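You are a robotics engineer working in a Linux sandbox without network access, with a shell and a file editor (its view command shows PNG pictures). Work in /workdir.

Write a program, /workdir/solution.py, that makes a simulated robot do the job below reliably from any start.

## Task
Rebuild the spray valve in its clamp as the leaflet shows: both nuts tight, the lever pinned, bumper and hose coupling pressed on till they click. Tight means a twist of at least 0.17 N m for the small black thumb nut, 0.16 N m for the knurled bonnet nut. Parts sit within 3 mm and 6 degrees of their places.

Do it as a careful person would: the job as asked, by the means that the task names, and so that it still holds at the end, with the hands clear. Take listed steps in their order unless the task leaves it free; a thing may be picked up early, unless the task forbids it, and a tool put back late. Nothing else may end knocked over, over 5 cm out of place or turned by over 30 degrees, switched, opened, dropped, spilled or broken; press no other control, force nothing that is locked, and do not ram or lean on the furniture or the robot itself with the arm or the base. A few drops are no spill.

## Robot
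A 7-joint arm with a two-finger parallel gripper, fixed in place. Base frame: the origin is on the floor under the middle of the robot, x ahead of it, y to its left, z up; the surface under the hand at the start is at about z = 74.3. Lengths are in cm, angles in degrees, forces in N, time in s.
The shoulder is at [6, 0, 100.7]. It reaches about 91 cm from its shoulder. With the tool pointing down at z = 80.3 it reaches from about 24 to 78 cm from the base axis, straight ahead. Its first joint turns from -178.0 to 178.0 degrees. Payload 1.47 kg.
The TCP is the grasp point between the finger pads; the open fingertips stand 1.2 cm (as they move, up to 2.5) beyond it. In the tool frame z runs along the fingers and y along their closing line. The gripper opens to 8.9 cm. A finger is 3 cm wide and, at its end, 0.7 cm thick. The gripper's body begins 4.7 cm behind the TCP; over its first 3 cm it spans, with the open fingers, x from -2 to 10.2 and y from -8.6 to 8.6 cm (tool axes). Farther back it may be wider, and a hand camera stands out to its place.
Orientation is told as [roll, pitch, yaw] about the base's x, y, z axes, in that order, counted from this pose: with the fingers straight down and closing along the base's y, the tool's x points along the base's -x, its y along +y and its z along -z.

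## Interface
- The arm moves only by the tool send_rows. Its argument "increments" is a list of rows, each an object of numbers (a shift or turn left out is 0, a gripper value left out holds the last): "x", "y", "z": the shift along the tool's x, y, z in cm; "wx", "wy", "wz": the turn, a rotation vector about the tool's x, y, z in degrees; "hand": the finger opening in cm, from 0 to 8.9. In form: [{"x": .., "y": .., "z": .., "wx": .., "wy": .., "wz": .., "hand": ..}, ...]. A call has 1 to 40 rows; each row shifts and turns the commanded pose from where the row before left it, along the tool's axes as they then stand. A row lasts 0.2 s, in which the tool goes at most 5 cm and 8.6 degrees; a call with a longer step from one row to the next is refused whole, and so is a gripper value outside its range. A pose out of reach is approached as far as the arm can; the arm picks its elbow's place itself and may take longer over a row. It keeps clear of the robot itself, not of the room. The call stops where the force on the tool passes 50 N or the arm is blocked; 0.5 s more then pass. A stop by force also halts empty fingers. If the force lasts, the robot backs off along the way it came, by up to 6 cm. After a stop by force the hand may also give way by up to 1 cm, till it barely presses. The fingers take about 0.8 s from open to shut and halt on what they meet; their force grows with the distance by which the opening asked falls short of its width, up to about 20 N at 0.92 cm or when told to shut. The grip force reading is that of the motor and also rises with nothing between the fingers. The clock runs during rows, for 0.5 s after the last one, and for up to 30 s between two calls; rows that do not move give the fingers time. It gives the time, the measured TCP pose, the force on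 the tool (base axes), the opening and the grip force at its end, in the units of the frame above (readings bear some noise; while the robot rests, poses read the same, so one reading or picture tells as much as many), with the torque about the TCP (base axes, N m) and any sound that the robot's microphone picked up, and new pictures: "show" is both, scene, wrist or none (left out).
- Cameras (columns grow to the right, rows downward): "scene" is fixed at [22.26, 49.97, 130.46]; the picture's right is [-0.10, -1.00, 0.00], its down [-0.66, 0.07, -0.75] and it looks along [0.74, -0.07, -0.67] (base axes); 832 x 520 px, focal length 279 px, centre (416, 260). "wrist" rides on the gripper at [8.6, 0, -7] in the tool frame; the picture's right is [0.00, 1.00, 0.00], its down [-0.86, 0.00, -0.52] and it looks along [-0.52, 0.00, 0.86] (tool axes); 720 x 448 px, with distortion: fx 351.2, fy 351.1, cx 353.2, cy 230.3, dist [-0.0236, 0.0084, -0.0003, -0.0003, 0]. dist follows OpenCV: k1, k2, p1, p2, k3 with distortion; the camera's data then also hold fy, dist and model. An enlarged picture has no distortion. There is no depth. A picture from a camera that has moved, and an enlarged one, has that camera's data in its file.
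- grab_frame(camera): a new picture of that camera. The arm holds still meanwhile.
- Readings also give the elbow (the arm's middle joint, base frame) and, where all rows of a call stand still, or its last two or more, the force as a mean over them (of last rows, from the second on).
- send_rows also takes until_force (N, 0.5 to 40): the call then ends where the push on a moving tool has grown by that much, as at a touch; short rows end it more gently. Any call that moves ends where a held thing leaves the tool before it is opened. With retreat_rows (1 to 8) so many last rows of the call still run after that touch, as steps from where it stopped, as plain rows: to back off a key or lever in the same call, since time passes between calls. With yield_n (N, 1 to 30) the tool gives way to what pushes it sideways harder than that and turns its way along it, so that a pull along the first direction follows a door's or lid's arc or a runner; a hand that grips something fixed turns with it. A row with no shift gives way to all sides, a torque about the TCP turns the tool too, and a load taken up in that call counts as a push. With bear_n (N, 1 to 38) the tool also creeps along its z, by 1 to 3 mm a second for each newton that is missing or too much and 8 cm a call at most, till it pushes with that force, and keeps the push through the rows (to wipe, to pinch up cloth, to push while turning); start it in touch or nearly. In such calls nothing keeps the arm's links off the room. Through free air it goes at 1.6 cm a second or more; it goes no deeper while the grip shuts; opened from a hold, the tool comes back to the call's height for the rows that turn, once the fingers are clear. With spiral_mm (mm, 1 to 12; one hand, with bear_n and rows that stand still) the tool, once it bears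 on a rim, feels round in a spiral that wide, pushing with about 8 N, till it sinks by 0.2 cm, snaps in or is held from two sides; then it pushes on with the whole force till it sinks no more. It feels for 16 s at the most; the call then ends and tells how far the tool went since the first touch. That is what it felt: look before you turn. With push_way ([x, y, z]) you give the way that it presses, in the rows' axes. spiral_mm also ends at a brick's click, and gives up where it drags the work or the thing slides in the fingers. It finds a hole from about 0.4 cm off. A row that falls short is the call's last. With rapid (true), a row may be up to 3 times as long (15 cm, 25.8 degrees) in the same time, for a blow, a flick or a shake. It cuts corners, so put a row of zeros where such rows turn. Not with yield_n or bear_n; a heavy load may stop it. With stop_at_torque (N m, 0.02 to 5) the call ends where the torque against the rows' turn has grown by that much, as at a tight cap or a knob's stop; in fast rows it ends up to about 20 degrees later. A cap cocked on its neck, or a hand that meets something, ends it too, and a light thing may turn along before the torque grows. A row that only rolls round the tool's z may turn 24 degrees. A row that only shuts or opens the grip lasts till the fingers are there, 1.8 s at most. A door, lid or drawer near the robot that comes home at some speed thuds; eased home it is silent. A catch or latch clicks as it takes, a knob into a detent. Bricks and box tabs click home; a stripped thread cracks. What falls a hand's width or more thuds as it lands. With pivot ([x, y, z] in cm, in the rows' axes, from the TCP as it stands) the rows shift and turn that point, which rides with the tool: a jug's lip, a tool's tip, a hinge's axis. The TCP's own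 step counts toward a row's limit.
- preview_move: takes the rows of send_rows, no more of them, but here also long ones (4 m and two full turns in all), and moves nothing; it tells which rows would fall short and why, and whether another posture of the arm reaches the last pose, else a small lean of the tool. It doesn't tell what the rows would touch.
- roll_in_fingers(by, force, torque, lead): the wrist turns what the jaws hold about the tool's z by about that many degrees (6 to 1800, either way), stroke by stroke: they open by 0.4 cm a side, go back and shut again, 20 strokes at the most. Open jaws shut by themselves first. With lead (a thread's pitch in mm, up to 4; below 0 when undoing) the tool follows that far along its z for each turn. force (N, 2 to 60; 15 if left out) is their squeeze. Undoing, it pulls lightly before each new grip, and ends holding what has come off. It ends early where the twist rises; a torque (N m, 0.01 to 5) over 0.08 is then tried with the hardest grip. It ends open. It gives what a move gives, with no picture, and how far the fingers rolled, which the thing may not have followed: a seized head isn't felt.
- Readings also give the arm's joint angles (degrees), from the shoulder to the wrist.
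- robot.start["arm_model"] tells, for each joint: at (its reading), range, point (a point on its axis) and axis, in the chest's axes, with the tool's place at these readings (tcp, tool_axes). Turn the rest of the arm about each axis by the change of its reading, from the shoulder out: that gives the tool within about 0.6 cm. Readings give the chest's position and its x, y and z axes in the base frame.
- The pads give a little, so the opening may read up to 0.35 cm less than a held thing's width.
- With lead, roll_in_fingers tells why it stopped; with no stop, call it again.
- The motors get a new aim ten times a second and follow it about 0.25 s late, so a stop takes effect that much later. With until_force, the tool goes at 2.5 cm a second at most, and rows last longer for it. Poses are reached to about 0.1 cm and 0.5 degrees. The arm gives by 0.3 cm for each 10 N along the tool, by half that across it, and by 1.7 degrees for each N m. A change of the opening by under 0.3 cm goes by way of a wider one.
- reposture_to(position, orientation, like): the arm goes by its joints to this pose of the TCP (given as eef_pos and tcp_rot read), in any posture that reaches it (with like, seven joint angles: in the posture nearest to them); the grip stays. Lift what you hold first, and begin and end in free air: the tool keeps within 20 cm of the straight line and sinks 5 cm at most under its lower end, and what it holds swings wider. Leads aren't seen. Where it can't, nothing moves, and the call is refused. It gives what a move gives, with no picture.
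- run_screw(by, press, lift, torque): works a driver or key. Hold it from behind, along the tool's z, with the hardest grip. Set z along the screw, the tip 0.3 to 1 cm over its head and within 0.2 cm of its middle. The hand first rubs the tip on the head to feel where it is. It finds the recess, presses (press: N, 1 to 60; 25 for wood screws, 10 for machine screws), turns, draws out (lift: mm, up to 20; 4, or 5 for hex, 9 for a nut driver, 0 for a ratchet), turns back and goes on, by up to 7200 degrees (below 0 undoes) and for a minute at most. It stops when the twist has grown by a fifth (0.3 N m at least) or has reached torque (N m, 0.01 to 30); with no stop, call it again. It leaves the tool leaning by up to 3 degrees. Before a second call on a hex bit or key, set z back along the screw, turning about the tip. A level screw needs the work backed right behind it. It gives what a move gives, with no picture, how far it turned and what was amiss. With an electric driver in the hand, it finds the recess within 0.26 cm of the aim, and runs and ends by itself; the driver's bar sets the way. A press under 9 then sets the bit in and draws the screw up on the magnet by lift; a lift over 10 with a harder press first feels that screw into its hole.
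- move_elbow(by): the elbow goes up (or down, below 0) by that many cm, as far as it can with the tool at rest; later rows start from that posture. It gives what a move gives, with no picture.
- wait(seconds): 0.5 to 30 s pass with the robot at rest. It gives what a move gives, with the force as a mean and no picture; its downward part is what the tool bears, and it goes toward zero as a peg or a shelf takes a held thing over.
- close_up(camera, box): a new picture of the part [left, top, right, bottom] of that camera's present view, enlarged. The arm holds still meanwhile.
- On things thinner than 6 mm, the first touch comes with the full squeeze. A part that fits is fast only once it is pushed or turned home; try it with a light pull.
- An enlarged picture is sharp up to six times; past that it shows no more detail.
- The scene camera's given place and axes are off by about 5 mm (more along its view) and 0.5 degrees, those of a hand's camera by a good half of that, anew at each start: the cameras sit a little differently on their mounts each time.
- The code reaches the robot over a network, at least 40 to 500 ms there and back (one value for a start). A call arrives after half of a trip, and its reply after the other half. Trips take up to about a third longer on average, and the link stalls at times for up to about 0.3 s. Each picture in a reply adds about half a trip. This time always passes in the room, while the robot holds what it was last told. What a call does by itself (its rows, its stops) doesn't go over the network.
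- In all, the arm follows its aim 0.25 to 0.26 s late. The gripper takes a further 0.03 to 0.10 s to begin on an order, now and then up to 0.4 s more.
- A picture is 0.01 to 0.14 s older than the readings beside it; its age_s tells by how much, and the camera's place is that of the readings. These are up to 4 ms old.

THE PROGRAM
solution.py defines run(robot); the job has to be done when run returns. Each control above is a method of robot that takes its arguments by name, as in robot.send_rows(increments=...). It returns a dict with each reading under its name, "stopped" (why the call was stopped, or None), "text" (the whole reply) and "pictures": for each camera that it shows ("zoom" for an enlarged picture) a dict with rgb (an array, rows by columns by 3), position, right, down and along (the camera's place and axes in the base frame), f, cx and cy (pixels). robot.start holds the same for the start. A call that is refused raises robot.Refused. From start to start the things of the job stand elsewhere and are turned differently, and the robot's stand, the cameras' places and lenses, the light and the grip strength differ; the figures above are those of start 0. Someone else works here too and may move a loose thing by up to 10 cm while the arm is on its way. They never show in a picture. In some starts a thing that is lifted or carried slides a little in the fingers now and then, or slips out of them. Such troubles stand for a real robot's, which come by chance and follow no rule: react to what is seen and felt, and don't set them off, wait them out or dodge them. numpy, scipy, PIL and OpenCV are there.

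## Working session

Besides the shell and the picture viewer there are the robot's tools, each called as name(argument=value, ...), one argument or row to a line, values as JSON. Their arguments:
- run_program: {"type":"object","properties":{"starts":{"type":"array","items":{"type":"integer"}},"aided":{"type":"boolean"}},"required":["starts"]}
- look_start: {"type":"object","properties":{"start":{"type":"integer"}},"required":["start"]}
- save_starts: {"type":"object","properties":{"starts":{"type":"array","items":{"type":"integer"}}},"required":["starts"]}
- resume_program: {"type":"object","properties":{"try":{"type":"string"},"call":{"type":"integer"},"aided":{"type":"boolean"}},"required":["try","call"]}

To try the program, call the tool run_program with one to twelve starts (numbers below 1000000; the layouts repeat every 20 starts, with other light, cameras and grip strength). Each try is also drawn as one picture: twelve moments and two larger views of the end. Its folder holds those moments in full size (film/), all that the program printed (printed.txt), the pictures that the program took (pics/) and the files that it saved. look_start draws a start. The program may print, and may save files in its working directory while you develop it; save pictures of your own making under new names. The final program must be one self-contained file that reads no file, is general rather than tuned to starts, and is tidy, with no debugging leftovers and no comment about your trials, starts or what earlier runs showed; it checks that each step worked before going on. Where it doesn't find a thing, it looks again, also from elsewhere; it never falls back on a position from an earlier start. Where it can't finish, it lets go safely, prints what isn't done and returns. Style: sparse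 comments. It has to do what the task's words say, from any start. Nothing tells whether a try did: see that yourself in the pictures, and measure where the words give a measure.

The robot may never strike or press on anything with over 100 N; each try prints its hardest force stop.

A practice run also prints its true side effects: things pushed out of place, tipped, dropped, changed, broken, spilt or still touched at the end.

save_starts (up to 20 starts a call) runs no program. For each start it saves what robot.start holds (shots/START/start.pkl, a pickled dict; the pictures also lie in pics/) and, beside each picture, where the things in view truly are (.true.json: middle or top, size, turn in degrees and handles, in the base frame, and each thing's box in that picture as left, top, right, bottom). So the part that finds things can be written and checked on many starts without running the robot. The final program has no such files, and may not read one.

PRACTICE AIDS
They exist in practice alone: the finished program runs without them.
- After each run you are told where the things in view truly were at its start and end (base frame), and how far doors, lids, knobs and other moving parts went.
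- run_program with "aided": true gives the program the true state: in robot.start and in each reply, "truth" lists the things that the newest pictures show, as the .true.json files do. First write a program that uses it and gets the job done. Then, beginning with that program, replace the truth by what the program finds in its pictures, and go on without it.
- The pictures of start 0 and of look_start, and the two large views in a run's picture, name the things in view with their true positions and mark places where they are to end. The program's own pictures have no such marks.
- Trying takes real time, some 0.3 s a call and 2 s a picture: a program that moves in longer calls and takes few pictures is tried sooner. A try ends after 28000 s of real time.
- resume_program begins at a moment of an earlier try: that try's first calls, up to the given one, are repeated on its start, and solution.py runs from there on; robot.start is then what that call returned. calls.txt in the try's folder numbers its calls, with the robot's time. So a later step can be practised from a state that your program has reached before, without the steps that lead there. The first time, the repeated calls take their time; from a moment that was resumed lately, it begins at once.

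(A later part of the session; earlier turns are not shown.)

```bash
cd /workdir/dev; cat p4_parts.py
```

```text
# ---------------------------------------------------------------- the parts

@dataclass
class Hold:
    """Where the fingers can take a part: its width along y, from low to high along z."""
    width: float
    low: float
    high: float
    x: float = 0.0
    roll: float = 0.0           # the turn of these axes about x
    fence: Pose = None          # the fingers stay where this pose gives them a positive z
    cost: float = 0.0


@dataclass(eq=False)
class Part:
    """A part in its own frame; it goes into its seat along its -z."""
    name: str
    colour: str
    shown: list                 # the meshes that have the colour
    rests: list                 # the ways in which it can lie on the bench
    holds: list                 # the first serves to seat it
    seat: Pose                  # its place on the valve
    entry: float                # how far short of the seat it first meets the valve
    bare: float                 # the fingers stay above this z
    drop: float = 0.0           # how far short of the seat it is let go
    leeway: float = 0.2         # how much shorter than that it may stop
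    cradle: float = 0.08        # the fingers stay this far over the bench
    tail: list = field(default_factory=list)
    reversible: bool = False
    landings: list = None       # the ways in which to set it down, the best first

    def __post_init__(self):
        points = np.concatenate([mesh.points for mesh in self.shown])
        self.centre = (points.min(0) + points.max(0)) / 2
        self.radius = np.linalg.norm(points - self.centre, axis=1).max()
        self.meshes = self.shown + self.tail
        self.landings = self.landings or self.rests
        self.points = cloud(self.meshes)
        self.extent = np.linalg.norm(self.points - self.centre, axis=1).max()
        self.looks = {"dotted": [("dots", [(1.35, 0.9), (1.75, 0.9)], [])],
                      "coil": [("wire", self.shown, [])]}.get(self.colour, [(self.colour, self.shown, self.tail)])


def lying(radius, slope=0.0):
    return Pose(radius * Z, turn(Y * (90 + slope)))


def inverted(height):
    return Pose(height * Z, turn(Y * 180))


UPRIGHT = Pose()
GASKET = Part("gasket", "red", [tube(1.44, 2.1, 0, 0.47, 0.05, 0.08)], [UPRIGHT], [Hold(4.2, 0.05, 0.42)],
              Pose(7.03 * Z), entry=0.5, bare=0.07, drop=0.08)
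FACE = Part("spray face", "dotted", [tube(1.1, 2.0, 0.88, 0.9)], [UPRIGHT], [Hold(4.2, 0, 0.9)],
            Pose(7.53 * Z), entry=1.85, bare=0.15, tail=[tube(0.34, 2.1, 0, 0.9)],
            landings=[UPRIGHT] + [lying(height, -22) for height in (3.8, 5.2)] + [inverted(0.9)])
THUMB_NUT = Part("thumb nut", "black", [tube(0, 1.215, 0, 1.18)], [UPRIGHT, lying(1.22)], [Hold(2.46, 0, 1.18)],
                 Pose(8.4 * Z), entry=0.95, bare=0.15, drop=0.59, reversible=True)
BUMPER = Part("bumper", "blue", [tube(2.21, 2.84, 0, 2.48, 0.05, 0.17)], [UPRIGHT, lying(2.85)], [Hold(5.68, 0, 2.48)],
              Pose(6.04 * Z), entry=2.4, bare=0.7, leeway=0.7, reversible=True)
SPRING = Part("spring", "coil", [tube(0, 0.59, 0.1, 1.72, 0.04)], [UPRIGHT, lying(0.6)], [Hold(1.2, 0, 1.8)],
              Pose([BORE_X, 0, 3.8]), entry=2.95, bare=0.9, drop=2.2, reversible=True)
STEM = Part("stem", "brass", [tube(0, 0.59, 0, 0.96, 0.07), tube(0, 0.29, 0.5, 2.8, 0.1)], [UPRIGHT, lying(0.59)],
            [Hold(0.58, 1.0, 2.7, fence=Pose(-1.05 * Z)), Hold(1.2, 0.05, 0.9, cost=1)], Pose([BORE_X, 0, 5.6]), entry=1.15, bare=1.75)
BONNET_NUT = Part("bonnet nut", "brass", [tube(0, 1.385, 0, 1.4)], [UPRIGHT, lying(1.4), inverted(1.4)], [Hold(2.8, 0, 1.4)],
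                  Pose([BORE_X, 0, 6.0]), entry=2.4, bare=0.3, drop=0.43)
SLEEVE = Part("sleeve", "blue", [tube(0.85, 1.335, 0, 6.8)], [lying(1.34), UPRIGHT], [Hold(2.68, 1.9, 4.9)],
              ON_TUBE + COLLAR_X * X, entry=8.13, bare=0.5, cradle=0.9, reversible=True)
COUPLING = Part("coupling", "brass", [lathe([(0, 0), (1.18, 0), (1.18, 2.04), (0.9, 2.32), (0, 2.32)])],
                [lying(1.18), UPRIGHT], [Hold(2.38, 0, 2.04)], ON_TUBE + 19.15 * X, entry=1.21, bare=0.1, leeway=0.9,
                cradle=0.7, tail=[tube(0, 0.68, 2.32, 3.12)])
EYE = -3.8 * X
BAR_HOLDS = [Hold(1.15 + 0.012 * abs(roll) * (abs(roll) < 45), -0.55, 0.55, x, roll, lying(2.1), abs(x) / 6 + bool(roll) * 2)
             for roll in (0, 12, -12, 20, -20, 90) for x in (0, -3)]
LEVER = Part("lever", "blue", [box(2.25, 8.4, -0.8, 0.8, 0.3, 0.55)], [Pose(0.57 * Z)],
             BAR_HOLDS + [Hold(1.6, 0.3, 0.55, x) for x in (4, 7.5)],
             Pose([FORK_X, 0, PIN_HEIGHT]) + -EYE, entry=1.4, bare=-0.45, leeway=0.45,
             tail=[box(-3.4, 2.2, -0.56, 0.56, -0.55, 0.55), tube(0, 0.6, -0.56, 0.56).moved(along(EYE, Y))],
             landings=[Pose(0.57 * Z), Pose(5 * Z, turn(-68 * Y)), Pose(8.2 * Z, turn(68 * Y)), inverted(0.58),
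                       Pose(0.8 * Z, turn(90 * X)), Pose(0.8 * Z, turn(-90 * X))])
PIN = Part("pin", "red", [lathe([(0, 2.82), (0.59, 2.82), (0.59, 3.6), (0.49, 3.7), (0, 3.7)])],
           [lying(1.76), lying(0.3, -5.5)], [Hold(1.2, 2.82, 3.6)], along([FORK_X, 1.78, PIN_HEIGHT], -Y),
           entry=2.82, bare=2.9, tail=[tube(0, 0.3, 0, 2.82, 0.08)], landings=[lying(0.3, -5.5)])
PIN_BLOCK = [box(-1.04, 1.76, -1.0, 1.0, -0.58, 2.62)]
PARTS = [GASKET, FACE, THUMB_NUT, BUMPER, SPRING, STEM, BONNET_NUT, SLEEVE, COUPLING, LEVER, PIN]
THRESHOLDS = {"red": 0.13, "blue": 0.07, "brass": 0.08, "black": 0.0, "dotted": 0.07, "coil": 0.02}


def match(view, signs, part, pose, reach):
    """Slides the part's shape over a map (1 its colour, 0 hidden, -1 other): score, share in sight, shift."""
    middle = pose(part.centre)
    if not view.inside(view.project(middle)) or (middle - view.camera.p) @ view.camera.axis < 5:
        return 0.0, 0.0, np.zeros(3)
    cut, signs = view.window(signs, middle, 1.25 * part.radius + 0.5 + reach)
    scale, mask = view.scale(middle), cut.mask(part.shown, pose)
    halo = grow(mask, 0.5 * scale) - grow(mask, 0.2 * scale)
    pad = int(reach * scale) + 1
    inside, outside = (np.float32(m / max(m.sum(), 1))[pad:-pad, pad:-pad] for m in (mask, halo))
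    score = (cv2.matchTemplate(signs, inside, cv2.TM_CCORR)
             - 1.5 * cv2.matchTemplate(np.maximum(signs, 0), outside, cv2.TM_CCORR))
    place = cv2.minMaxLoc(cv2.GaussianBlur(score, (0, 0), 0.05 * scale))[3]
    shift = view.on_level(view.project(middle) + place - pad, middle[2]) - middle
    return float(score[place[::-1]]), float(abs(signs[mask > 0]).mean()), shift


def tail_shows(view, tail, shown, pose, hidden):
    """Evidence, from -1 to 1, that a part's pale end lies where this pose puts it."""
    scale, shades = view.scale(pose.p), view.colour("steel")
    hidden = hidden | grow(view.mask(shown, pose), 0.15 * scale)
    points, normals = outline(view, tail, pose, hidden)
    mask = view.mask(tail, pose)
    around = (grow(mask, scale) > grow(mask, 0.4 * scale)) & (hidden == 0)
    if len(points) < 8 or not around.any() or not (mask > hidden).any():
        return 0.0
    _, strength = find_edges(shades, view.project(pose(points)), normals, max(0.2 * scale, 1.5))
    unlike = np.median(np.linalg.norm(shades[mask > hidden] - np.median(shades[around], 0), axis=1))
    share = (mask > hidden).sum() / mask.sum()
    return share * (1.3 * float((strength > 0.04).mean()) + 0.7 * min(float(unlike) / 0.15, 1) - 0.8)


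def guesses(view, signs, part, bench):
    """For each patch of the part's colour and each way of lying, the pose that suits it best."""
    for pixels in blobs(signs > 0, 0.3 * view.density ** 2):
        ground = view.on_level(pixels.mean(0), bench.valve.p[2] + 1)
        if not bench.holds(ground):
            continue
        for rest in part.rests:
            options = []
            for yaw in [0] if rest is UPRIGHT else range(0, 180, 15):
                pose = Pose(bench.level_at(ground) * Z, bench.valve.R @ turn(Z * yaw)) @ rest
                middle = pose(part.centre)
                pose = pose + (view.on_level(pixels.mean(0), middle[2]) - middle)
                area = view.window(signs, pose(part.centre), part.radius + 1)[0].mask(part.shown, pose).sum()
                if not 0.3 * area < len(pixels) < 4 * area:
                    break
                score, _, shift = match(view, signs, part, pose, 0.3 + 0.3 * part.radius)
                options.append((score, pose + shift))
            score, pose = max(options, key=lambda option: option[0], default=(0, None))
            if score > 0.25:
                yield score, rest, pose


def search(views, part, bench, blockers):
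    """Where the part may be lying, as (score, fit), the likeliest first."""
    hidden = [grow(view.hidden(blockers), 0.25 * view.density) for view in views]
    signs = [np.float32(np.where(covered, 0, 2 * (view.colour(part.colour) > THRESHOLDS[part.colour]) - 1))
             for view, covered in zip(views, hidden)]
    tried, found = [], []
    options = [option for view, sign in zip(views, signs) for option in guesses(view, sign, part, bench)]
    for _, rest, pose in sorted(options, key=lambda option: -option[0]):
        middle = pose(part.centre)
        if any(rest is way and norm(middle - place) < 0.5 and abs(np.trace(pose.R.T @ R) - 1) > 1.97
               for way, place, R in tried):
            continue
        tried.append((rest, middle, pose.R))
        score, seen, shifts = map(np.array, zip(*(match(view, sign, part, pose, 0.3 + 0.2 * part.radius)
                                                  for view, sign in zip(views, signs))))
        H, pull = np.diag([1e-3, 1e-3, 0.04]), np.zeros(3)
        for view, weight, shift in zip(views, np.maximum(score, 0) * seen, shifts):
            ray = unit(middle + shift - view.camera.p)
            H, pull = H + weight * (np.eye(3) - np.outer(ray, ray)), pull + weight * (shift - ray * (ray @ shift))
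        pose = pose + np.linalg.solve(H, pull)
        score = np.maximum(score, 0) @ seen / (seen @ seen + 0.15) - 0.1 * (rest is not part.rests[0])
        found.append((score, rest, pose))
    fits, slack = [], [0.3, 0.3, 0.3, 6, 6, 6 * (part is LEVER)]
    for score, rest, pose in sorted(found, key=lambda option: -option[0])[:6]:
        if score < 0.2:
            break
        showing = [view for view in views if view.inside(view.project(pose(part.centre)))]
        fit = fit_part(showing, part, pose, slack, 0.3, blockers)
        if part in (COUPLING, LEVER, PIN) and rest is not UPRIGHT:
            middle, tail = Pose(fit.pose(part.centre)), PIN_BLOCK if rest is PIN.rests[0] else part.tail
            ways = fit.pose, middle @ Pose(R=turn(180 * Z)) @ middle.inv() @ fit.pose
            shows = [sum(tail_shows(view, tail, part.shown, way, covered) for view, covered in zip(views, hidden))
                     for way in ways]
            if shows[1] > shows[0]:
                fit = fit_part(showing, part, ways[1], slack, 0.3, blockers)
            score += 0.2 * np.tanh(max(shows)) - 0.1
        fits.append(((score + fit.quality) / 2, fit))
    return sorted(fits, key=lambda option: -option[0])


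def fit_part(views, part, pose, slack, reach, blockers=(), extra=()):
    """fit_outline, with the slack's turns about the middle of what has the part's colour."""
    shift = Pose(-part.centre)
    looks = [(colour, [(r, z - part.centre[2]) for r, z in meshes] if colour == "dots" else
              [mesh.moved(shift) for mesh in meshes], [mesh.moved(shift) for mesh in others])
             for colour, meshes, others in (*part.looks, *extra)]
    fit = fit_outline(views, looks, pose @ shift.inv(), slack, reach, blockers)
    fit.pose = fit.pose @ shift
    return fit
```

```bash
cd /workdir/dev; cat p5_bench.py p6_grasp.py
```

```text
GRID = np.stack(np.meshgrid(np.arange(-24, 54, 0.25), np.arange(-34, 17, 0.25), [0.0]), -1)[:, :, 0]


class Bench:
    """Finds the valve and keeps what is known about the things round it."""

    def __init__(self, arm):
        self.arm = arm
        self.valve = None
        self.views = []
        self.mat = self.front = None
        self.fixtures = np.zeros((0, 3))
        self.cradles = {}
        self.places = {}
        self.seated = []

    def likely_places(self):
        """Where green mats show in the first pictures, then a sweep across the arm's reach."""
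        arm, patches = self.arm, []
        for picture in arm.robot.start["pictures"].values():
            patches += green_patches(View(picture, stated_camera(picture)), arm.level)
        for _, points in sorted(patches, key=lambda patch: -patch[0]):
            near = points[np.linalg.norm(points[:, :2] - arm.shoulder[:2], axis=1) < 80]
            if len(near) > len(points) / 2:
                yield np.percentile(near, [3, 97], axis=0).mean(0)
        for bearing in (0, 35, -35, 70, -70):
            yield flat(arm.shoulder) + turn(Z * bearing) @ [55, 0, arm.level]

    def find_valve(self):
        arm = self.arm
        for place in self.likely_places():
            for _ in range(2):
                view = arm.look(place, place + 42 * Z - 8 * unit(flat(place - arm.shoulder)), slack=5)
                patches = green_patches(view, arm.level)
                if not patches:
                    break
                gain = white_gain(view.rgb)
                arm.balance = arm.balance * gain
                self.valve = spot_valve(view.recoloured(gain), arm.level)
                if self.valve is not None and self.calibrate():
                    return
                place = np.percentile(patches[0][1], [3, 97], axis=0).mean(0)
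        raise GiveUp("the valve was not found")

    def calibrate(self):
        """Measures the valve's pose and the camera's mounting from views all round."""
        arm, sights, count = self.arm, [], 0
        for twist, pitch, offset, distance in ((180, 15, 25, 22), (90, -20, 18, 17), (110, 25, 45, 17),
                                               (180, -15, 14, 17), (250, 25, 45, 17), (270, -20, 18, 17),
                                               (270, 10, 35, 24), (180, 25, 45, 17), (90, 10, 35, 24)):
            target = self.valve([BORE_X / 2, 0, BOSS_TOP])
            R = attitude(twist + heading(target - arm.shoulder)) @ turn(Y * pitch)
            pose = Pose(target - R @ (MOUNT.p + distance * turn(-Y * offset) @ Z), R)
            arm.travel(arm.within_reach(pose + Z * max(0.0, arm.level + CARRY - pose.p[2])))
            before = len(sights)
            for view, wanted in ((arm.picture(target, 7), range(5)), (arm.picture(self.valve(MARKS[5]), 2), [5])):
                for k, pixel in sight_marks(view, self.valve, 0.8 if count < 2 else 0.3):
                    if k in wanted:
                        sights.append((view.tool @ MOUNT, k, (pixel - view.centre) / view.f))
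            count += len(sights) - before >= 4
            if count:
                self.valve, arm.mount_error, misses = adjust(sights, self.valve)
                if count >= 6 and np.median(misses) < 0.03:
                    arm.level = self.valve.p[2]
                    return True
            elif twist == 110:
                break
        return False

    def survey(self, shift=(0, 0)):
        """Pictures of the whole bench round the valve."""
        self.views = []
        for x, y in ((-7, 4), (15, 4), (37, 4), (37, -17), (15, -17), (-7, -17)):
            place = self.valve([x + shift[0], y + shift[1], 0])
            self.views.append(self.arm.look(place, place + 26 * Z, slack=10))
        if self.mat is None:
            self.map_bench()
        self.take_stock()

    def holds(self, point):
        x, y, _ = self.valve.inv()(point)
        return self.mat[0, 0] - 4 < x < 54 and self.front - 1.2 < y < 17

    def on_mat(self, points, inset=0.0):
        q = self.valve.inv()(points)[..., :2]
        return ((q > self.mat[0] + inset) & (q < self.mat[1] - inset)).all(-1)

    def level_at(self, points, inset=0.0):
        return self.valve.p[2] - MAT_THICKNESS * ~self.on_mat(points, inset)

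    def blockers(self, but=None):
        """The meshes of the valve and of every other part whose place is known."""
        return [mesh.moved(self.valve) for mesh in VALVE] + [
            mesh.moved(pose) for part, pose in self.places.items() if part is not but for mesh in part.meshes]

    def shows_mat(self, points):
        """For each point, whether some view sees the bare mat behind it."""
        bare = np.zeros(points.shape[:-1], bool)
        for view in self.views:
            pixels = view.project(points)
            ahead = (points - view.camera.p) @ view.camera.axis > 5
            bare |= ahead & view.inside(pixels, 1) & (sample(view.colour("green"), pixels) > 0.04)
        return bare

    def map_bench(self):
        """Sets the white balance on the bench top and finds the mat's and the bench's edges."""
        points, colours = self.valve(GRID), []
        for view in self.views:
            pixels = view.project(points)
            colours.append(np.where(view.inside(pixels)[..., None], sample(view.rgb, pixels), 0))
        colours = np.array(colours)
        gain = white_gain(colours[colours.any(-1) & (GRID[..., 0] > -12)])
        self.arm.balance = self.arm.balance * gain
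        for view in self.views:
            view.recoloured(gain)
        green = self.shows_mat(points)
        cells = max(blobs(cv2.morphologyEx(np.uint8(green), cv2.MORPH_OPEN, np.ones((5, 5)))), key=len)
        self.mat = np.percentile(GRID[cells[:, 1], cells[:, 0], :2], [0.3, 99.7], axis=0) + [[-0.1], [0.1]]
        top = green | ((colours * gain).min(-1) > 115).any(0)
        self.front = GRID[top.mean(1) > 0.5, 0, 1].min()

    def take_stock(self):
        """Maps the loose parts and whatever else stands on the mat."""
        self.places = {part: self.places[part] for part in self.seated}
        blockers = self.blockers()
        options = [(score, part, fit.pose) for part in PARTS if part not in self.places and part is not SPRING
                   for score, fit in search(self.views, part, self, blockers)]
        for score, part, pose in sorted(options, key=lambda option: -option[0]):
            if part not in self.places and not self.taken(part, pose):
                self.places[part] = pose
        if SPRING not in self.places:
            for _, fit in search(self.views, SPRING, self, self.blockers())[:1]:
                self.places[SPRING] = fit.pose
        for part in (GASKET, SLEEVE, COUPLING, PIN):
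            if part in self.places and part not in self.seated:
                self.cradles.setdefault(part, self.places[part](part.points))
        solid, points = self.on_mat(self.valve(GRID), 0.6), []
        for height in (0.05, 0.4, 0.8, 1.3, 1.8, 2.3, 2.8):
            solid &= ~self.shows_mat(self.valve(GRID + height * Z))
            points.append(self.valve(GRID[solid] + height * Z))
        points = np.concatenate(points)
        known = np.concatenate([self.valve(VALVE_POINTS)] + [pose(part.points) for part, pose in self.places.items()])
        self.fixtures = points[cKDTree(known[:, :2]).query(points[:, :2])[0] > 0.5]

    def taken(self, part, pose):
        return any(norm(flat(place(other.centre) - pose(part.centre))) < 1.8
                   for other, place in self.places.items() if other is not part and other not in self.seated)

    def obstacles(self, but=None):
        return np.concatenate([self.valve(VALVE_POINTS), self.fixtures]
                              + [pose(part.points) for part, pose in self.places.items() if part is not but])

    def eyes(self, part, pose, slants=(18, 32)):
        """Two camera places, well apart, from which the part is in plain sight."""
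        middle, points = pose(part.centre), pose(cloud(part.shown, 0.5))
        obstacles = self.obstacles(part)
        obstacles = obstacles[np.linalg.norm(obstacles - middle, axis=1) < 16]
        options = []
        for bearing in range(0, 360, 30):
            for slant in slants:
                way = turn(Z * bearing) @ turn(Y * slant) @ Z
                eye = middle + way * (self.valve.p[2] + 25.3 - middle[2]) / way[2]
                ahead = obstacles[(obstacles - middle) @ way > 0.4]
                gaps = cKDTree(unit(ahead - eye)).query(unit(points - eye))[0] if len(ahead) else np.ones(1)
                tool = self.arm.camera_pose(middle, eye, 20)
                cost = 6 * (gaps < 0.02).mean() + self.arm.effort(tool) / 8 + 3 * (not self.clears_leaflet(tool))
                options.append((cost, way, eye))
        pairs = [(a[0] + b[0] + max(0.0, 45 - angle(a[1], b[1])) / 12, a[2], b[2])
                 for a in options for b in options if a[0] <= b[0]]
        return min(pairs, key=lambda pair: pair[0])[1:]

    def clears_leaflet(self, tool):
        q = (self.valve.inv() @ tool)(HAND_CORNERS)
        return bool((q[:, 1] < self.mat[1, 1] + 4.5 + 0.65 * q[:, 2]).all())

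    def inspect(self, part, guess):
        """The part's pose from two close views of where it should be, or None."""
        middle, views = guess(part.centre), []
        half = part.extent * 0.8 + 1.6
        for eye in self.eyes(part, guess):
            views.append(self.arm.look(middle, eye, half))
        for score, fit in search(views, part, self, self.blockers(part))[:1]:
            if score > 0.45:
                return self.laid_flat(views, part, fit)
        return None

    def laid_flat(self, views, part, fit):
        """The fit with the part flat on the bench, unless the views speak against that."""
        rest = min(part.rests, key=lambda rest: abs(rest.axis[2] - fit.pose.axis[2]) + abs(
            self.level_at(fit.pose.p) + rest.p[2] - fit.pose.p[2]))
        middle, R = fit.pose(part.centre), swing(fit.pose.R @ rest.R[2], Z) @ fit.pose.R
        upward, blockers, fits = R[2] ** 2, self.blockers(part), []
        slack = np.r_[0.3 - 0.295 * upward, 8 * upward * [1, 1, part is LEVER]]
        for level in np.unique(self.level_at(fit.pose(part.points))):
            middle[2] = level + rest(part.centre)[2]
            fits.append(fit_part(views, part, Pose(middle - R @ part.centre, R), slack, 0.3, blockers))
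        best = max(fits, key=lambda option: option.quality)
        alike = abs(best.pose(part.points) - fit.pose(part.points))[:, 2].max() < 0.2
        return best if best.quality > fit.quality - (0.2 if alike else 0.08) else fit

    def leads(self, part):
        """Places at which to look for the part, from ever wider searches."""
        last = self.places.pop(part, None)
        if last is not None:
            yield last
            middle = last(part.centre)
            self.views = [self.arm.look(middle, eye + 4 * Z, slack=8) for eye in self.eyes(part, last)]
        for shift in (None, (0, 0), (4, 3), (-4, -3)):
            if shift:
                self.survey(shift)
                self.places.pop(part, None)
            for _, fit in search(self.views, part, self, self.blockers())[:3]:
                yield fit.pose

    def locate(self, part):
        for guess in self.leads(part):
            fit = self.inspect(part, guess)
            if fit:
                self.places[part] = fit.pose
                return fit.pose
        raise GiveUp(f"the {part.name} was not found")

    def at_seat(self, part):
        """The part's pose if it is in its seat or partly in it, else None."""
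        seat = self.valve @ part.seat
        middle = seat(part.centre + part.entry / 2 * Z)
        views = [self.arm.look(middle, eye, part.radius + part.entry / 2 + 1)
                 for eye in self.eyes(part, seat, (40,) if part is STEM else (20, 36))]
        screens = [mesh.moved(self.places[other]) for other in self.seated if other.colour == part.colour
                   for mesh in other.shown] + [BONNET_BOSS.moved(self.valve)] * (part is STEM)
        best = Fit(None, 0.3)
        for short in np.arange(0, part.entry + 0.3, 0.5):
            fit = fit_part(views, part, seat @ Pose(short * Z), [0.2, 0.2, 0.3, 5, 5, 2 * (part is LEVER)], 0.4, screens)
            if fit.quality > best.quality + 0.03 and fit.length > 2:
                best = fit
        return best.pose

    def short_of_seat(self, part, pose):
        """How far the part has still to go in; infinite if it is not lined up with its seat."""
        gap, k = (self.valve @ part.seat).inv() @ pose, 0 if part is LEVER else 2
        shift = gap(part.centre) - part.centre
        return abs(shift[2]) if norm(shift[:2]) < 0.3 and gap.R[k, k] > 0.99 else np.inf

    def free_spots(self, part, near):
        """A few bare places on the mat, within easy reach, with room for the part and the hand."""
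        points = self.valve(GRID[::4, ::4].reshape(-1, 3))
        points = points[self.on_mat(points, part.extent / 2 + 2.5)]
        room = cKDTree(np.vstack([self.obstacles(part), *self.cradles.values()])[:, :2]).query(points[:, :2])[0]
        reach = np.linalg.norm((points - self.arm.shoulder)[:, :2], axis=1)
        merit = (np.minimum(room, part.extent + 6) - 0.03 * np.linalg.norm(points - near, axis=1)
                 - 0.3 * np.maximum(abs(reach - 52) - 8, 0) - 0.3 * np.maximum(self.valve.inv()(points)[:, 1] + 10, 0))
        spots = []
        for k in np.lexsort((-merit, room < part.extent + 2)):
            if not spots or room[k] > part.extent + 2 and all(norm(points[k] - spot) > 7 for spot in spots):
                spots.append(points[k])
        return spots[:3]


# ---------------------------------------------------------------- choosing a grasp

SPOTS = np.stack(np.meshgrid(np.arange(-26, 27) * 0.08, [0.0], np.arange(-2.0, 0.6, 0.04)), -1).reshape(-1, 3)
STEEPEST = 61


@dataclass
class Plan:
    cost: float
    start: Pose                 # the part where it lies, turned so that the fingers close along its y
    grasp: Pose                 # the tool in that frame
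    width: float
    opening: float
    goal: Pose = None           # the part where it is to go, turned likewise


def hand_blocks(width, opening):
    """Boxes (x0, x1, y0, y1, z1) round the hand, mirrored in y and endless behind; the pads come first."""
    tip, inner, outer = fingertip(width), width / 2, opening / 2
    return np.array([(-1.5, 1.5, inner, outer + 0.72, tip), (-1.5, 1.5, inner, outer + 1.4, tip - 2),
                     (-1.75, 1.75, inner, outer + 2, tip - 3.3), (-2, 2, -1, 5.3 + 0.9 * outer, tip - 4.8),
                     (-2, 3.7, -1, 5.2, -4.2), (3, 10.8, -1, 4.6, -6), (-5.7, 0, -1, 1.8, -7), (-5, 5, -1, 5, -11)])


def clearance(tool, blocks, points):
    x, y, z = tool.inv()(points).T[:, :, None]
    x0, x1, y0, y1, z1 = blocks.T
    y = abs(y)
    return float(np.maximum(np.maximum(np.maximum(x0 - x, x - x1), np.maximum(y0 - y, y - y1)), z - z1).min(initial=9))


def pad_corners(width):
    tip = fingertip(width)
    return np.array([(a * x, b * (width / 2 + y), tip - z) for a in (-1, 1) for b in (-1, 1) for y in (0, 0.72)
                     for x, z in ((1.2, 0), (1.5, 0.3), (1.5, 2))])


def pad_spots(hold, R, floor):
    """Places of the tool, turned by R in the part's frame, at which the pads hold it, with their costs.

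    They come in three groups, each with the best first: anywhere on the pads, and near either edge.
    The pads stay where the pose floor gives them a positive z.
    """
    middle, length = np.array([hold.x, 0, (hold.low + hold.high) / 2]), hold.high - hold.low
    x, _, z = (SPOTS[:, None] + np.linspace(-0.5, 0.5, 15)[:, None] * length * (turn(-X * hold.roll) @ R)[2]).T
    margin = np.minimum(np.minimum(1.5 - abs(x), -z), np.minimum((1.2 - abs(x) - z) / 1.41, 2.5 + z))
    overlap = np.clip(margin / 0.35, 0, 1).mean(0)
    places = middle - (SPOTS + fingertip(hold.width) * Z) @ R.T
    costs = hold.cost - 2 * np.log(overlap + 1e-6) + 0.4 * abs(SPOTS[:, 0]) - 0.2 * SPOTS[:, 2]
    fine = overlap * length > 0.1
    for fence in filter(None, (floor, hold.fence)):
        fine &= fence(places)[:, 2] + (pad_corners(hold.width) @ (fence.R @ R)[2]).min() > -0.02
    for group in (fine, fine & (SPOTS[:, 0] > 0.9), fine & (SPOTS[:, 0] < -0.9)):
        order = np.argsort(costs[group])
        if len(order):
            yield places[group][order], costs[group][order]


def rolled(part, pose):
    return [pose @ Pose(R=turn(Z * roll)) for roll in range(0, 360, 360 if part is LEVER else 10)]


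class Planner:
    """Weighs the ways to take a part and bring it somewhere, by reach, room and firmness."""

    def __init__(self, bench, part, shunned=(), added=np.zeros((0, 3))):
        self.bench, self.arm, self.part, self.shunned = bench, bench.arm, part, shunned
        self.points = np.vstack([bench.obstacles(part), added])

    def near(self, pose):
        points = self.points[np.linalg.norm(self.points - pose.p, axis=1) < 22]
        return points[np.unique(np.round(points / 0.3), axis=0, return_index=True)[1]]

    def reach_cost(self, tool):
        tilt = angle(tool.axis, -Z)
        strain = self.arm.strain(tool) if tilt < STEEPEST else np.inf
        if strain > 1.2 or not self.bench.clears_leaflet(tool):
            return np.inf
        failures = sum(norm(tool.p - other.p) < 3 and np.trace(tool.R.T @ other.R) > 2.8 for other in self.shunned)
        return 4 * strain ** 2 + tilt / 20 + 5 * failures

    def room_cost(self, tool, blocks, points):
        corners = [(x, side * y1, z1) for x0, x1, _, y1, z1 in blocks[-7:] for x in (x0, x1) for side in (-1, 1)]
        room = min(clearance(tool, blocks, points), tool(corners)[:, 2].min() - self.arm.level - 0.2)
        return np.inf if room < -0.1 else 3 * max(0.0, 1 - room / 0.8) ** 2 + 6 * max(0.0, 1 - room / 0.2)

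    def handy(self, poses, grasp, limit):
        """Those poses of the part that the arm reaches for less than the limit, with their costs, the best first."""
        options = [(self.reach_cost(pose @ grasp), pose) for pose in poses]
        return sorted([option for option in options if option[0] < limit], key=lambda option: option[0])

    def picks(self, start, groups, hold, R, points):
        corners, floor = pad_corners(hold.width) @ R.T, self.part.cradle - 0.02
        for (places, costs), (gap, price) in product(groups, ((1.4, 0), (0.8, 0.6))):
            tips = start(corners + places[0])
            lowest = (tips[:, 2] - self.bench.level_at(tips, -0.2)).min() + (places - places[0]) @ start.R[2]
            k = np.argmax(lowest > floor)
            grasp = Pose(places[k], R)
            cost = costs[k] + price + self.reach_cost(start @ grasp)
            if lowest[k] > floor and cost < np.inf:
                room = self.room_cost(start @ grasp, hand_blocks(hold.width, hold.width + gap), points)
                yield Plan(cost + room, start, grasp, hold.width, hold.width + gap)
                if room == 0 and price == 0:
                    break

    def place(self, plan, goals, way, points, limit):
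        """The plan with the handiest of the goals, if that costs less than the limit."""
        blocks, best = hand_blocks(plan.width, plan.width + 0.9)[1:], None
        for rough, goal in goals:
            if plan.cost + rough - 0.3 > limit:
                break
            tools = [goal @ (plan.grasp + shift) for shift in way]
            cost = plan.cost + max(self.reach_cost(tool) for tool in tools)
            if cost < limit:
                cost += max(self.room_cost(tool, blocks, points) for tool in tools)
                if cost < limit:
                    best, limit = replace(plan, cost=cost, goal=goal), cost
        return best

    def best(self, pose, goals, way, holds, floor):
        part, best, limit = self.part, None, 40.0
        starts = rolled(part, pose)
        if part.reversible:
            starts += rolled(part, pose @ Pose(2 * part.centre, turn(180 * Y)))
        here, there = self.near(pose), self.near(goals[0])
        if part in (SLEEVE, COUPLING, PIN):
            here = here[(cKDTree(pose(part.points)).query(here)[0] > 2.0) | (here[:, 2] > self.arm.level + 3)]
        for hold, lean, back in product(holds, sorted(range(-175, 181, 5), key=abs), (0, 180)[:1 + (part is LEVER)]):
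            R = turn(X * hold.roll) @ turn(Z * back) @ DOWN @ turn(Y * lean)
            rough = Pose(np.array([hold.x, 0, (hold.low + hold.high) / 2]) - 1.5 * R[:, 2], R)
            beginnings = self.handy(starts, rough, limit - hold.cost)
            ends = self.handy(goals, rough, limit - hold.cost - beginnings[0][0]) if beginnings else []
            groups, plans = list(pad_spots(hold, R, floor)) if ends else [], []
            for cost, start in beginnings if groups else []:
                if cost - 0.3 < min([limit - ends[0][0]] + [plan.cost for plan in plans]):
                    plans += self.picks(start, groups, hold, R, here)
            for plan in sorted(plans, key=lambda plan: plan.cost)[:3]:
                best = self.place(plan, ends, way, there, limit) or best
                limit = best.cost if best else limit
        return best

    def to_seat(self, pose):
        part = self.part
        way = part.drop * Z, (part.entry + 0.5) * Z
        return self.best(pose, rolled(part, self.bench.valve @ part.seat), way, part.holds[:1], Pose(-part.bare * Z))

    def rightable(self, pose, points):
        """Whether the hand can come at the top end of a part that lies so."""
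        R = attitude(heading(pose.axis)) @ turn(Y * 52)
        tool = Pose(pose(self.part.centre) + 0.8 * Z - 2 * R[:, 2], R)
        return self.reach_cost(tool) + self.room_cost(tool, hand_blocks(3, 4)[3:], points) < 7

    def landings(self, near):
        """For each way of setting the part down, the best first: that way and its poses on a free spot."""
        part = self.part
        for landing, spot in product(part.landings, self.bench.free_spots(part, near)):
            for roll in (0, 180) if abs(landing.axis[2]) < 0.5 and part is not LEVER else (0,):
                way = landing @ Pose(R=turn(Z * roll))
                poses = [Pose(spot, turn(Z * yaw)) @ way for yaw in range(0, 360, 20)]
                poses = [pose + flat(spot - pose(part.points.mean(0))) for pose in poses]
                if part.landings[0] is UPRIGHT and abs(way.axis[2]) < 0.1:
                    points = self.near(Pose(spot))
                    poses = [pose for pose in poses if self.rightable(pose, points)]
                if poses:
                    yield way, poses

    def to_bench(self, pose):
        """Onto a free spot, the right way up or else so that it falls so or the next grasp can right it."""
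        for way, goals in self.landings(pose.p):
            plan = self.best(pose, goals, [0 * Z], self.part.holds, way + -0.08 * Z)
            if plan:
                return plan
        return None

    def spare_place(self, plan):
        """Where to set the part down out of the grip that it is in."""
        for way, goals in self.landings(plan.start.p):
            lift = Z * max(0.0, 0.1 - (way @ plan.grasp)(pad_corners(plan.width))[:, 2].min())
            goals = self.handy([goal + lift for goal in goals], plan.grasp, np.inf)
            best = self.place(plan, goals, [0 * Z], self.near(goals[0][1]), np.inf) if goals else None
            if best:
                return best.goal
        return plan.start

    def way_out(self, plan):
        """The shortest sideways shift after which the part can be drawn up."""
        tool, body = plan.start @ plan.grasp, plan.start(self.part.points)
        if body[:, 2].min() > self.arm.level + 2.5:
            seat = self.bench.valve @ self.part.seat
            return seat.axis * max(0.5, self.part.entry + 0.6 - (seat.inv()(body))[:, 2].min())
        if self.part is PIN and plan.start.p[2] > self.arm.level + 1.2:
            return 3.3 * plan.start.axis
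        points = self.near(plan.start)
        points = points[points[:, 2] > body[:, 2].min() + 0.4]
        beside, above = cKDTree(points), cKDTree(points[points[:, 2] > body[:, 2].max() + 0.3])
        blocks = hand_blocks(plan.width, plan.width)
        for length, bearing in [(0, 0)] + list(product((1, 2, 4, 6, 8, 10), range(0, 360, 20))):
            way = turn(Z * bearing) @ X
            slide = [0.4 * Z + way * s for s in np.arange(1, length + 0.1, 0.5)]
            lift = [way * length - tool.axis * s for s in np.arange(0.5, 10, 0.4)]
            if (all(above.query(body + shift)[0].min() > 0.35 for shift in lift)
                    and all(beside.query(body + shift)[0].min() > 0.35 and self.arm.strain(tool + shift) < 1.2
                            and clearance(tool + shift, blocks, points) > 0.1 for shift in slide)):
                return way * length + 0.4 * Z * (length > 0)
        return np.zeros(3)
```

```bash
cd /workdir/dev; cat p7_job.py
```

```text
# ---------------------------------------------------------------- the job

PROBES = [(0, 0), (0.09, 0), (-0.09, 0), (0, 0.07), (0, -0.07), (0.18, 0), (-0.18, 0),
          (0.08, 0.08), (-0.08, -0.08), (0.08, -0.08), (-0.08, 0.08), (0.28, 0), (-0.28, 0), (0, 0.15), (0, -0.15),
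          (0.39, 0), (-0.39, 0)]
PITCHES = {THUMB_NUT: 1.0, BONNET_NUT: 1.5}
PROOF_TORQUES = (0.28, 0.28, 0.28, 0.21, 0.21)
CLICKING = (BUMPER, COUPLING)


class Hand:
    """Takes a part, keeps track of it in the fingers and lets it go."""

    def __init__(self, arm, bench):
        self.arm, self.bench = arm, bench
        self.part = self.plan = self.held = None

    def pick(self, part, plan, way_out):
        arm, bench = self.arm, self.bench
        tool = plan.start @ plan.grasp
        height = fingertip(plan.opening) - (tool.inv() @ plan.start)(part.points)[:, 2].min()
        arm.travel(tool + -tool.axis * (height + 1.0), hand=plan.opening)
        arm.settle(tool + -tool.axis * (height + 1.0), 0.2)
        view = arm.picture(plan.start(part.centre), part.radius + 1.2)
        fit = fit_part([view], part, plan.start, [0.15] * 3 + [0] * 3, 0.3, bench.blockers(part))
        if fit.length > 3 * part.radius and fit.quality < 0.25:
            raise Trouble(f"the {part.name} is no longer where it was")
        arm.move(tool, step=0.5, until_force=5)
        arm.settle(tool, 0.11)
        if not arm.at(tool, 0.35):
            raise Trouble(f"the fingers met something near the {part.name}")
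        arm.grip(0)
        if not -0.5 < arm.opening - plan.width < 0.15:
            raise Trouble(f"the fingers did not close on the {part.name}")
        self.part, self.plan = part, plan
        self.held = Pose(arm.pose.inv()(plan.start.p) * [1, 0, 1], plan.grasp.R.T)
        del bench.places[part]
        if way_out.any() and not self.move(tool + Z * way_out[2], tool + way_out, step=0.5, until_force=15):
            self.release()
            raise Trouble(f"the {part.name} is stuck")
        self.move(tool + way_out + -tool.axis * 3, step=1, rest=0)

    def check_hold(self):
        arm, part = self.arm, self.part
        if arm.opening < self.plan.width / 2 or "left the tool" in str(arm.stopped):
            below = arm.pose(self.held(part.centre))
            below[2] = self.bench.level_at(below)
            pose = Pose(below, self.bench.valve.R) @ part.landings[0]
            self.bench.places[part] = pose + flat(below - pose(part.centre))
            self.part = None
            raise Trouble(f"the {part.name} slipped out")

    def move(self, *poses, **options):
        free = self.arm.move(*poses, **options)
        self.check_hold()
        return free

    def carry(self, pose):
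        try:
            self.arm.glide(pose)
        finally:
            self.check_hold()

    def measure(self):
        """Corrects the part's pose in the fingers from a picture."""
        arm, part = self.arm, self.part
        view = arm.picture(arm.pose(self.held(part.centre)), part.radius + 1.0)
        expected = view.tool @ self.held
        fit = fit_part([view], part, expected, [0.1, 0.02, 0.03, 3 * (part is GASKET), 0, 0], 0.22)
        loose = fit_part([view], part, expected, [0.3, 0.02, 0.3, 3 * (part is GASKET), 8, 0], 0.55)
        fit = loose if loose.quality > fit.quality + 0.2 else fit
        if fit.quality > 0.45 and fit.length > 3 and part is not LEVER:
            self.held = view.tool.inv() @ fit.pose

    def tool_at(self, goal, short=0.0):
        return goal @ (self.held.inv() + short * Z)

    def short_of(self, goal):
        return float((goal.inv() @ self.arm.pose)(self.held.p)[2])

    def regrip(self, goal):
        """Lets a part that its seat already guides line up with it."""
        arm, short = self.arm, self.short_of(goal)
        arm.grip(self.plan.width + 0.6)
        arm.grip(0)
        self.check_hold()
        self.held = arm.pose.inv() @ goal @ Pose(short * Z)

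    def release(self, back=4.0):
        arm = self.arm
        arm.grip(self.plan.width + 0.9)
        self.part = None
        arm.move(arm.pose + -arm.pose.axis * back, step=1.5)

    def set_down(self, goal):
        part, tool = self.part, self.tool_at(goal)
        self.carry(tool + 0.8 * Z)
        self.move(tool + -0.4 * Z, step=0.2, until_force=3)
        self.bench.places[part] = goal
        self.release()


class Job:
    def __init__(self, robot):
        self.arm = Arm(robot)
        self.bench = Bench(self.arm)
        self.hand = Hand(self.arm, self.bench)
        self.shunned = []
        self.brought, self.fast = set(), set()

    def take(self, planner, plan):
        if not plan:
            raise Trouble(f"the fingers have no way to the {planner.part.name}")
        self.shunned.append(plan.start @ plan.grasp)
        self.hand.pick(planner.part, plan, planner.way_out(plan))
        self.shunned.pop()

    def clear_way(self, part):
        """Moves aside the loose parts that this one, once seated, would shut in."""
        bench = self.bench
        body = (bench.valve @ part.seat)(part.points)
        for other in PARTS[PARTS.index(part) + 1:]:
            pose = bench.places.get(other)
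            if pose is None or cKDTree(body[:, :2]).query(pose(other.points)[:, :2])[0].min() > 3.5:
                continue
            later = Planner(bench, other, added=body).to_bench(pose)
            if not later or later.cost > 8:
                pose = bench.locate(other)
                planner = Planner(bench, other, self.shunned)
                plan = planner.to_bench(pose)
                if plan:
                    self.take(planner, plan)
                    self.hand.set_down(plan.goal)

    def fetch(self, part, pose):
        """Takes the part in a grip that suits its seat, by way of a free spot where it lies badly."""
        for _ in range(5):
            pose = pose or self.bench.locate(part)
            planner = Planner(self.bench, part, self.shunned)
            direct = planner.to_seat(pose)
            detour = planner.to_bench(pose) if not direct or direct.cost > 8 else None
            plan = direct if direct and not (detour and detour.cost + 3 < direct.cost) else detour
            self.take(planner, plan)
            if plan is direct:
                return plan.goal
            self.hand.set_down(plan.goal)
            pose = None
        raise Trouble(f"the {part.name} could not be taken in a useful grip")

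    def feed(self, goal):
        """Feels the held part into its seat; gives the seat as it was felt."""
        arm, hand, part = self.arm, self.hand, self.hand.part
        sideways = abs(goal.axis[2]) < 0.5
        hand.carry(hand.tool_at(goal, part.entry + 0.8) + Z * (2.5 if sideways else 3.7))
        hand.measure()
        short, force = part.entry + 0.3, 10 if part is SLEEVE else 6
        for probe in PROBES:
            aim = goal + goal.R @ [*probe, 0]
            hand.move(hand.tool_at(aim, short), step=1.5)
            arm.settle(hand.tool_at(aim, short))
            hand.move(hand.tool_at(aim, part.drop - {SPRING: 0, STEM: 0.55}.get(part, 0.3)), step=0.2, until_force=force)
            if part is STEM and hand.short_of(goal) < -0.35:
                self.undo(SPRING)
                raise Trouble("the stem feels no spring under it")
            if hand.short_of(goal) < part.drop + part.leeway:
                return aim
            if part is SLEEVE and hand.short_of(goal) < 5.5:
                hand.regrip(goal)
            short = hand.short_of(goal) + 0.3
            hand.move(hand.tool_at(aim, short), rest=0)
        self.shunned.append(arm.pose)
        if part is PIN:
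            self.undo(LEVER)
        raise Trouble(f"the {part.name} did not go in")

    def undo(self, part):
        self.bench.seated.remove(part)
        self.brought.discard(part)

    def press_home(self, goal):
        arm, hand, part = self.arm, self.hand, self.hand.part
        forces = [10, 16, 22, 30]
        while "snap" not in arm.heard and "click" not in arm.heard:
            if not forces:
                raise Trouble(f"the {part.name} did not click")
            hand.move(hand.tool_at(goal, -0.3 - forces[0] / 10), step=0.15, until_force=forces.pop(0))
        self.fast.add(part)
        home = hand.short_of(goal)
        hand.move(hand.tool_at(goal, home + (0.4 if part is COUPLING else 0.15)), rest=2)
        if hand.short_of(goal) > 0.3:
            self.fast.remove(part)
            raise Trouble(f"the {part.name} came off again")
        hand.move(hand.tool_at(goal, home))

    def nest_lever(self, goal):
        """Slides the lever's eye along the fork's floor up to the backstop."""
        hand = self.hand
        hand.move(hand.tool_at(goal + -0.9 * self.bench.valve.R[:, 0], hand.short_of(goal) + 0.03),
                  step=0.1, until_force=2.5)

    def tighten(self, nut, short):
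        arm, width = self.arm, nut.holds[0].width
        grasp = Pose(Z * (0.3 + fingertip(width)), DOWN)
        tool = min((pose @ grasp for pose in rolled(nut, self.bench.valve @ nut.seat)),
                   key=lambda pose: abs(arm.twist(pose) - 180))
        arm.travel(tool + 3 * Z, hand=width + 1.0)
        arm.move(tool + short * Z, until_force=5)
        arm.settle(tool + short * Z)
        for _ in range(4):
            arm.call("roll_in_fingers", by=900, lead=PITCHES[nut] * (arm.pose.p[2] > tool.p[2]), torque=0.2)
            if arm.stopped:
                break
        for torque in PROOF_TORQUES:
            if abs(arm.call("roll_in_fingers", by=60, torque=torque)["fingers rolled"]) < 6 and "twist" in str(arm.stopped):
                self.fast.add(nut)
                break
        arm.move(arm.pose + 4 * Z)

    def insert(self, part, pose):
        arm, bench, hand = self.arm, self.bench, self.hand
        goal = self.fetch(part, pose)
        self.brought.add(part)
        self.fast.discard(part)
        arm.heard = ""
        goal = self.feed(goal + 0.2 * bench.valve.R[:, 0] * (part is LEVER))
        if part in CLICKING:
            self.press_home(goal)
        if part is LEVER:
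            self.nest_lever(goal)
        bench.places[part] = bench.valve @ part.seat
        hand.release()

    def advance(self, part):
        """Looks how far the part has got and does what it needs next."""
        bench, pose = self.bench, None
        if part in self.brought:
            pose = bench.at_seat(part)
        else:
            self.clear_way(part)
        short = bench.short_of_seat(part, pose) if pose else np.inf
        if short < 0.3 and (part in self.fast or part not in (*PITCHES, *CLICKING)):
            bench.places[part] = bench.valve @ part.seat
            bench.seated.append(part)
        elif part in PITCHES and short < part.drop + 0.25:
            self.tighten(part, short)
        else:
            self.insert(part, pose)

    def recover(self):
        """Backs out of a failed step and sets down what the fingers hold."""
        arm, hand = self.arm, self.hand
        if not hand.part:
            arm.grip(arm.opening + 1.0)
            arm.move(arm.pose + -arm.pose.axis * 3)
            return
        part, plan = hand.part, hand.plan
        engaged = norm(hand.tool_at(plan.goal).p - arm.pose.p) < part.entry + 0.5
        if engaged and not hand.move(hand.tool_at(plan.goal, part.entry + 0.8), step=0.5, until_force=15):
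            hand.release()
        else:
            hand.set_down(Planner(self.bench, part).spare_place(plan))

    def left(self):
        return [part for part in PARTS if part not in self.bench.seated]

    def persist(self, step):
        """Does the step; after trouble, gets the hand free again."""
        for action in (step, self.recover, self.recover, self.recover):
            try:
                action()
                return action is step
            except Trouble as trouble:
                print(f"Trouble: {trouble}.")
        raise GiveUp("the hand did not get free")

    def assemble(self):
        for step in (self.bench.find_valve, self.bench.survey):
            if not any(self.persist(step) for _ in range(3)):
                raise GiveUp("the bench could not be surveyed")
        steps = dict.fromkeys(PARTS, 0)
        while self.left():
            part = self.left()[0]
            steps[part] += 1
            if steps[part] > 12:
                raise GiveUp(f"the {part.name} would not go into its place")
            self.persist(lambda: self.advance(part))

    def stand_clear(self):
        if self.hand.part:
            self.hand.release()
        self.arm.rise()


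def run(robot):
    job = Job(robot)
    try:
        job.assemble()
        print("The valve is rebuilt.")
    except GiveUp as reason:
        print(f"Stopped: {reason}. Not done: {', '.join(part.name for part in job.left())}.")
    try:
        job.stand_clear()
    except Trouble as trouble:
        print(f"The hand may not be clear: {trouble}.")
```

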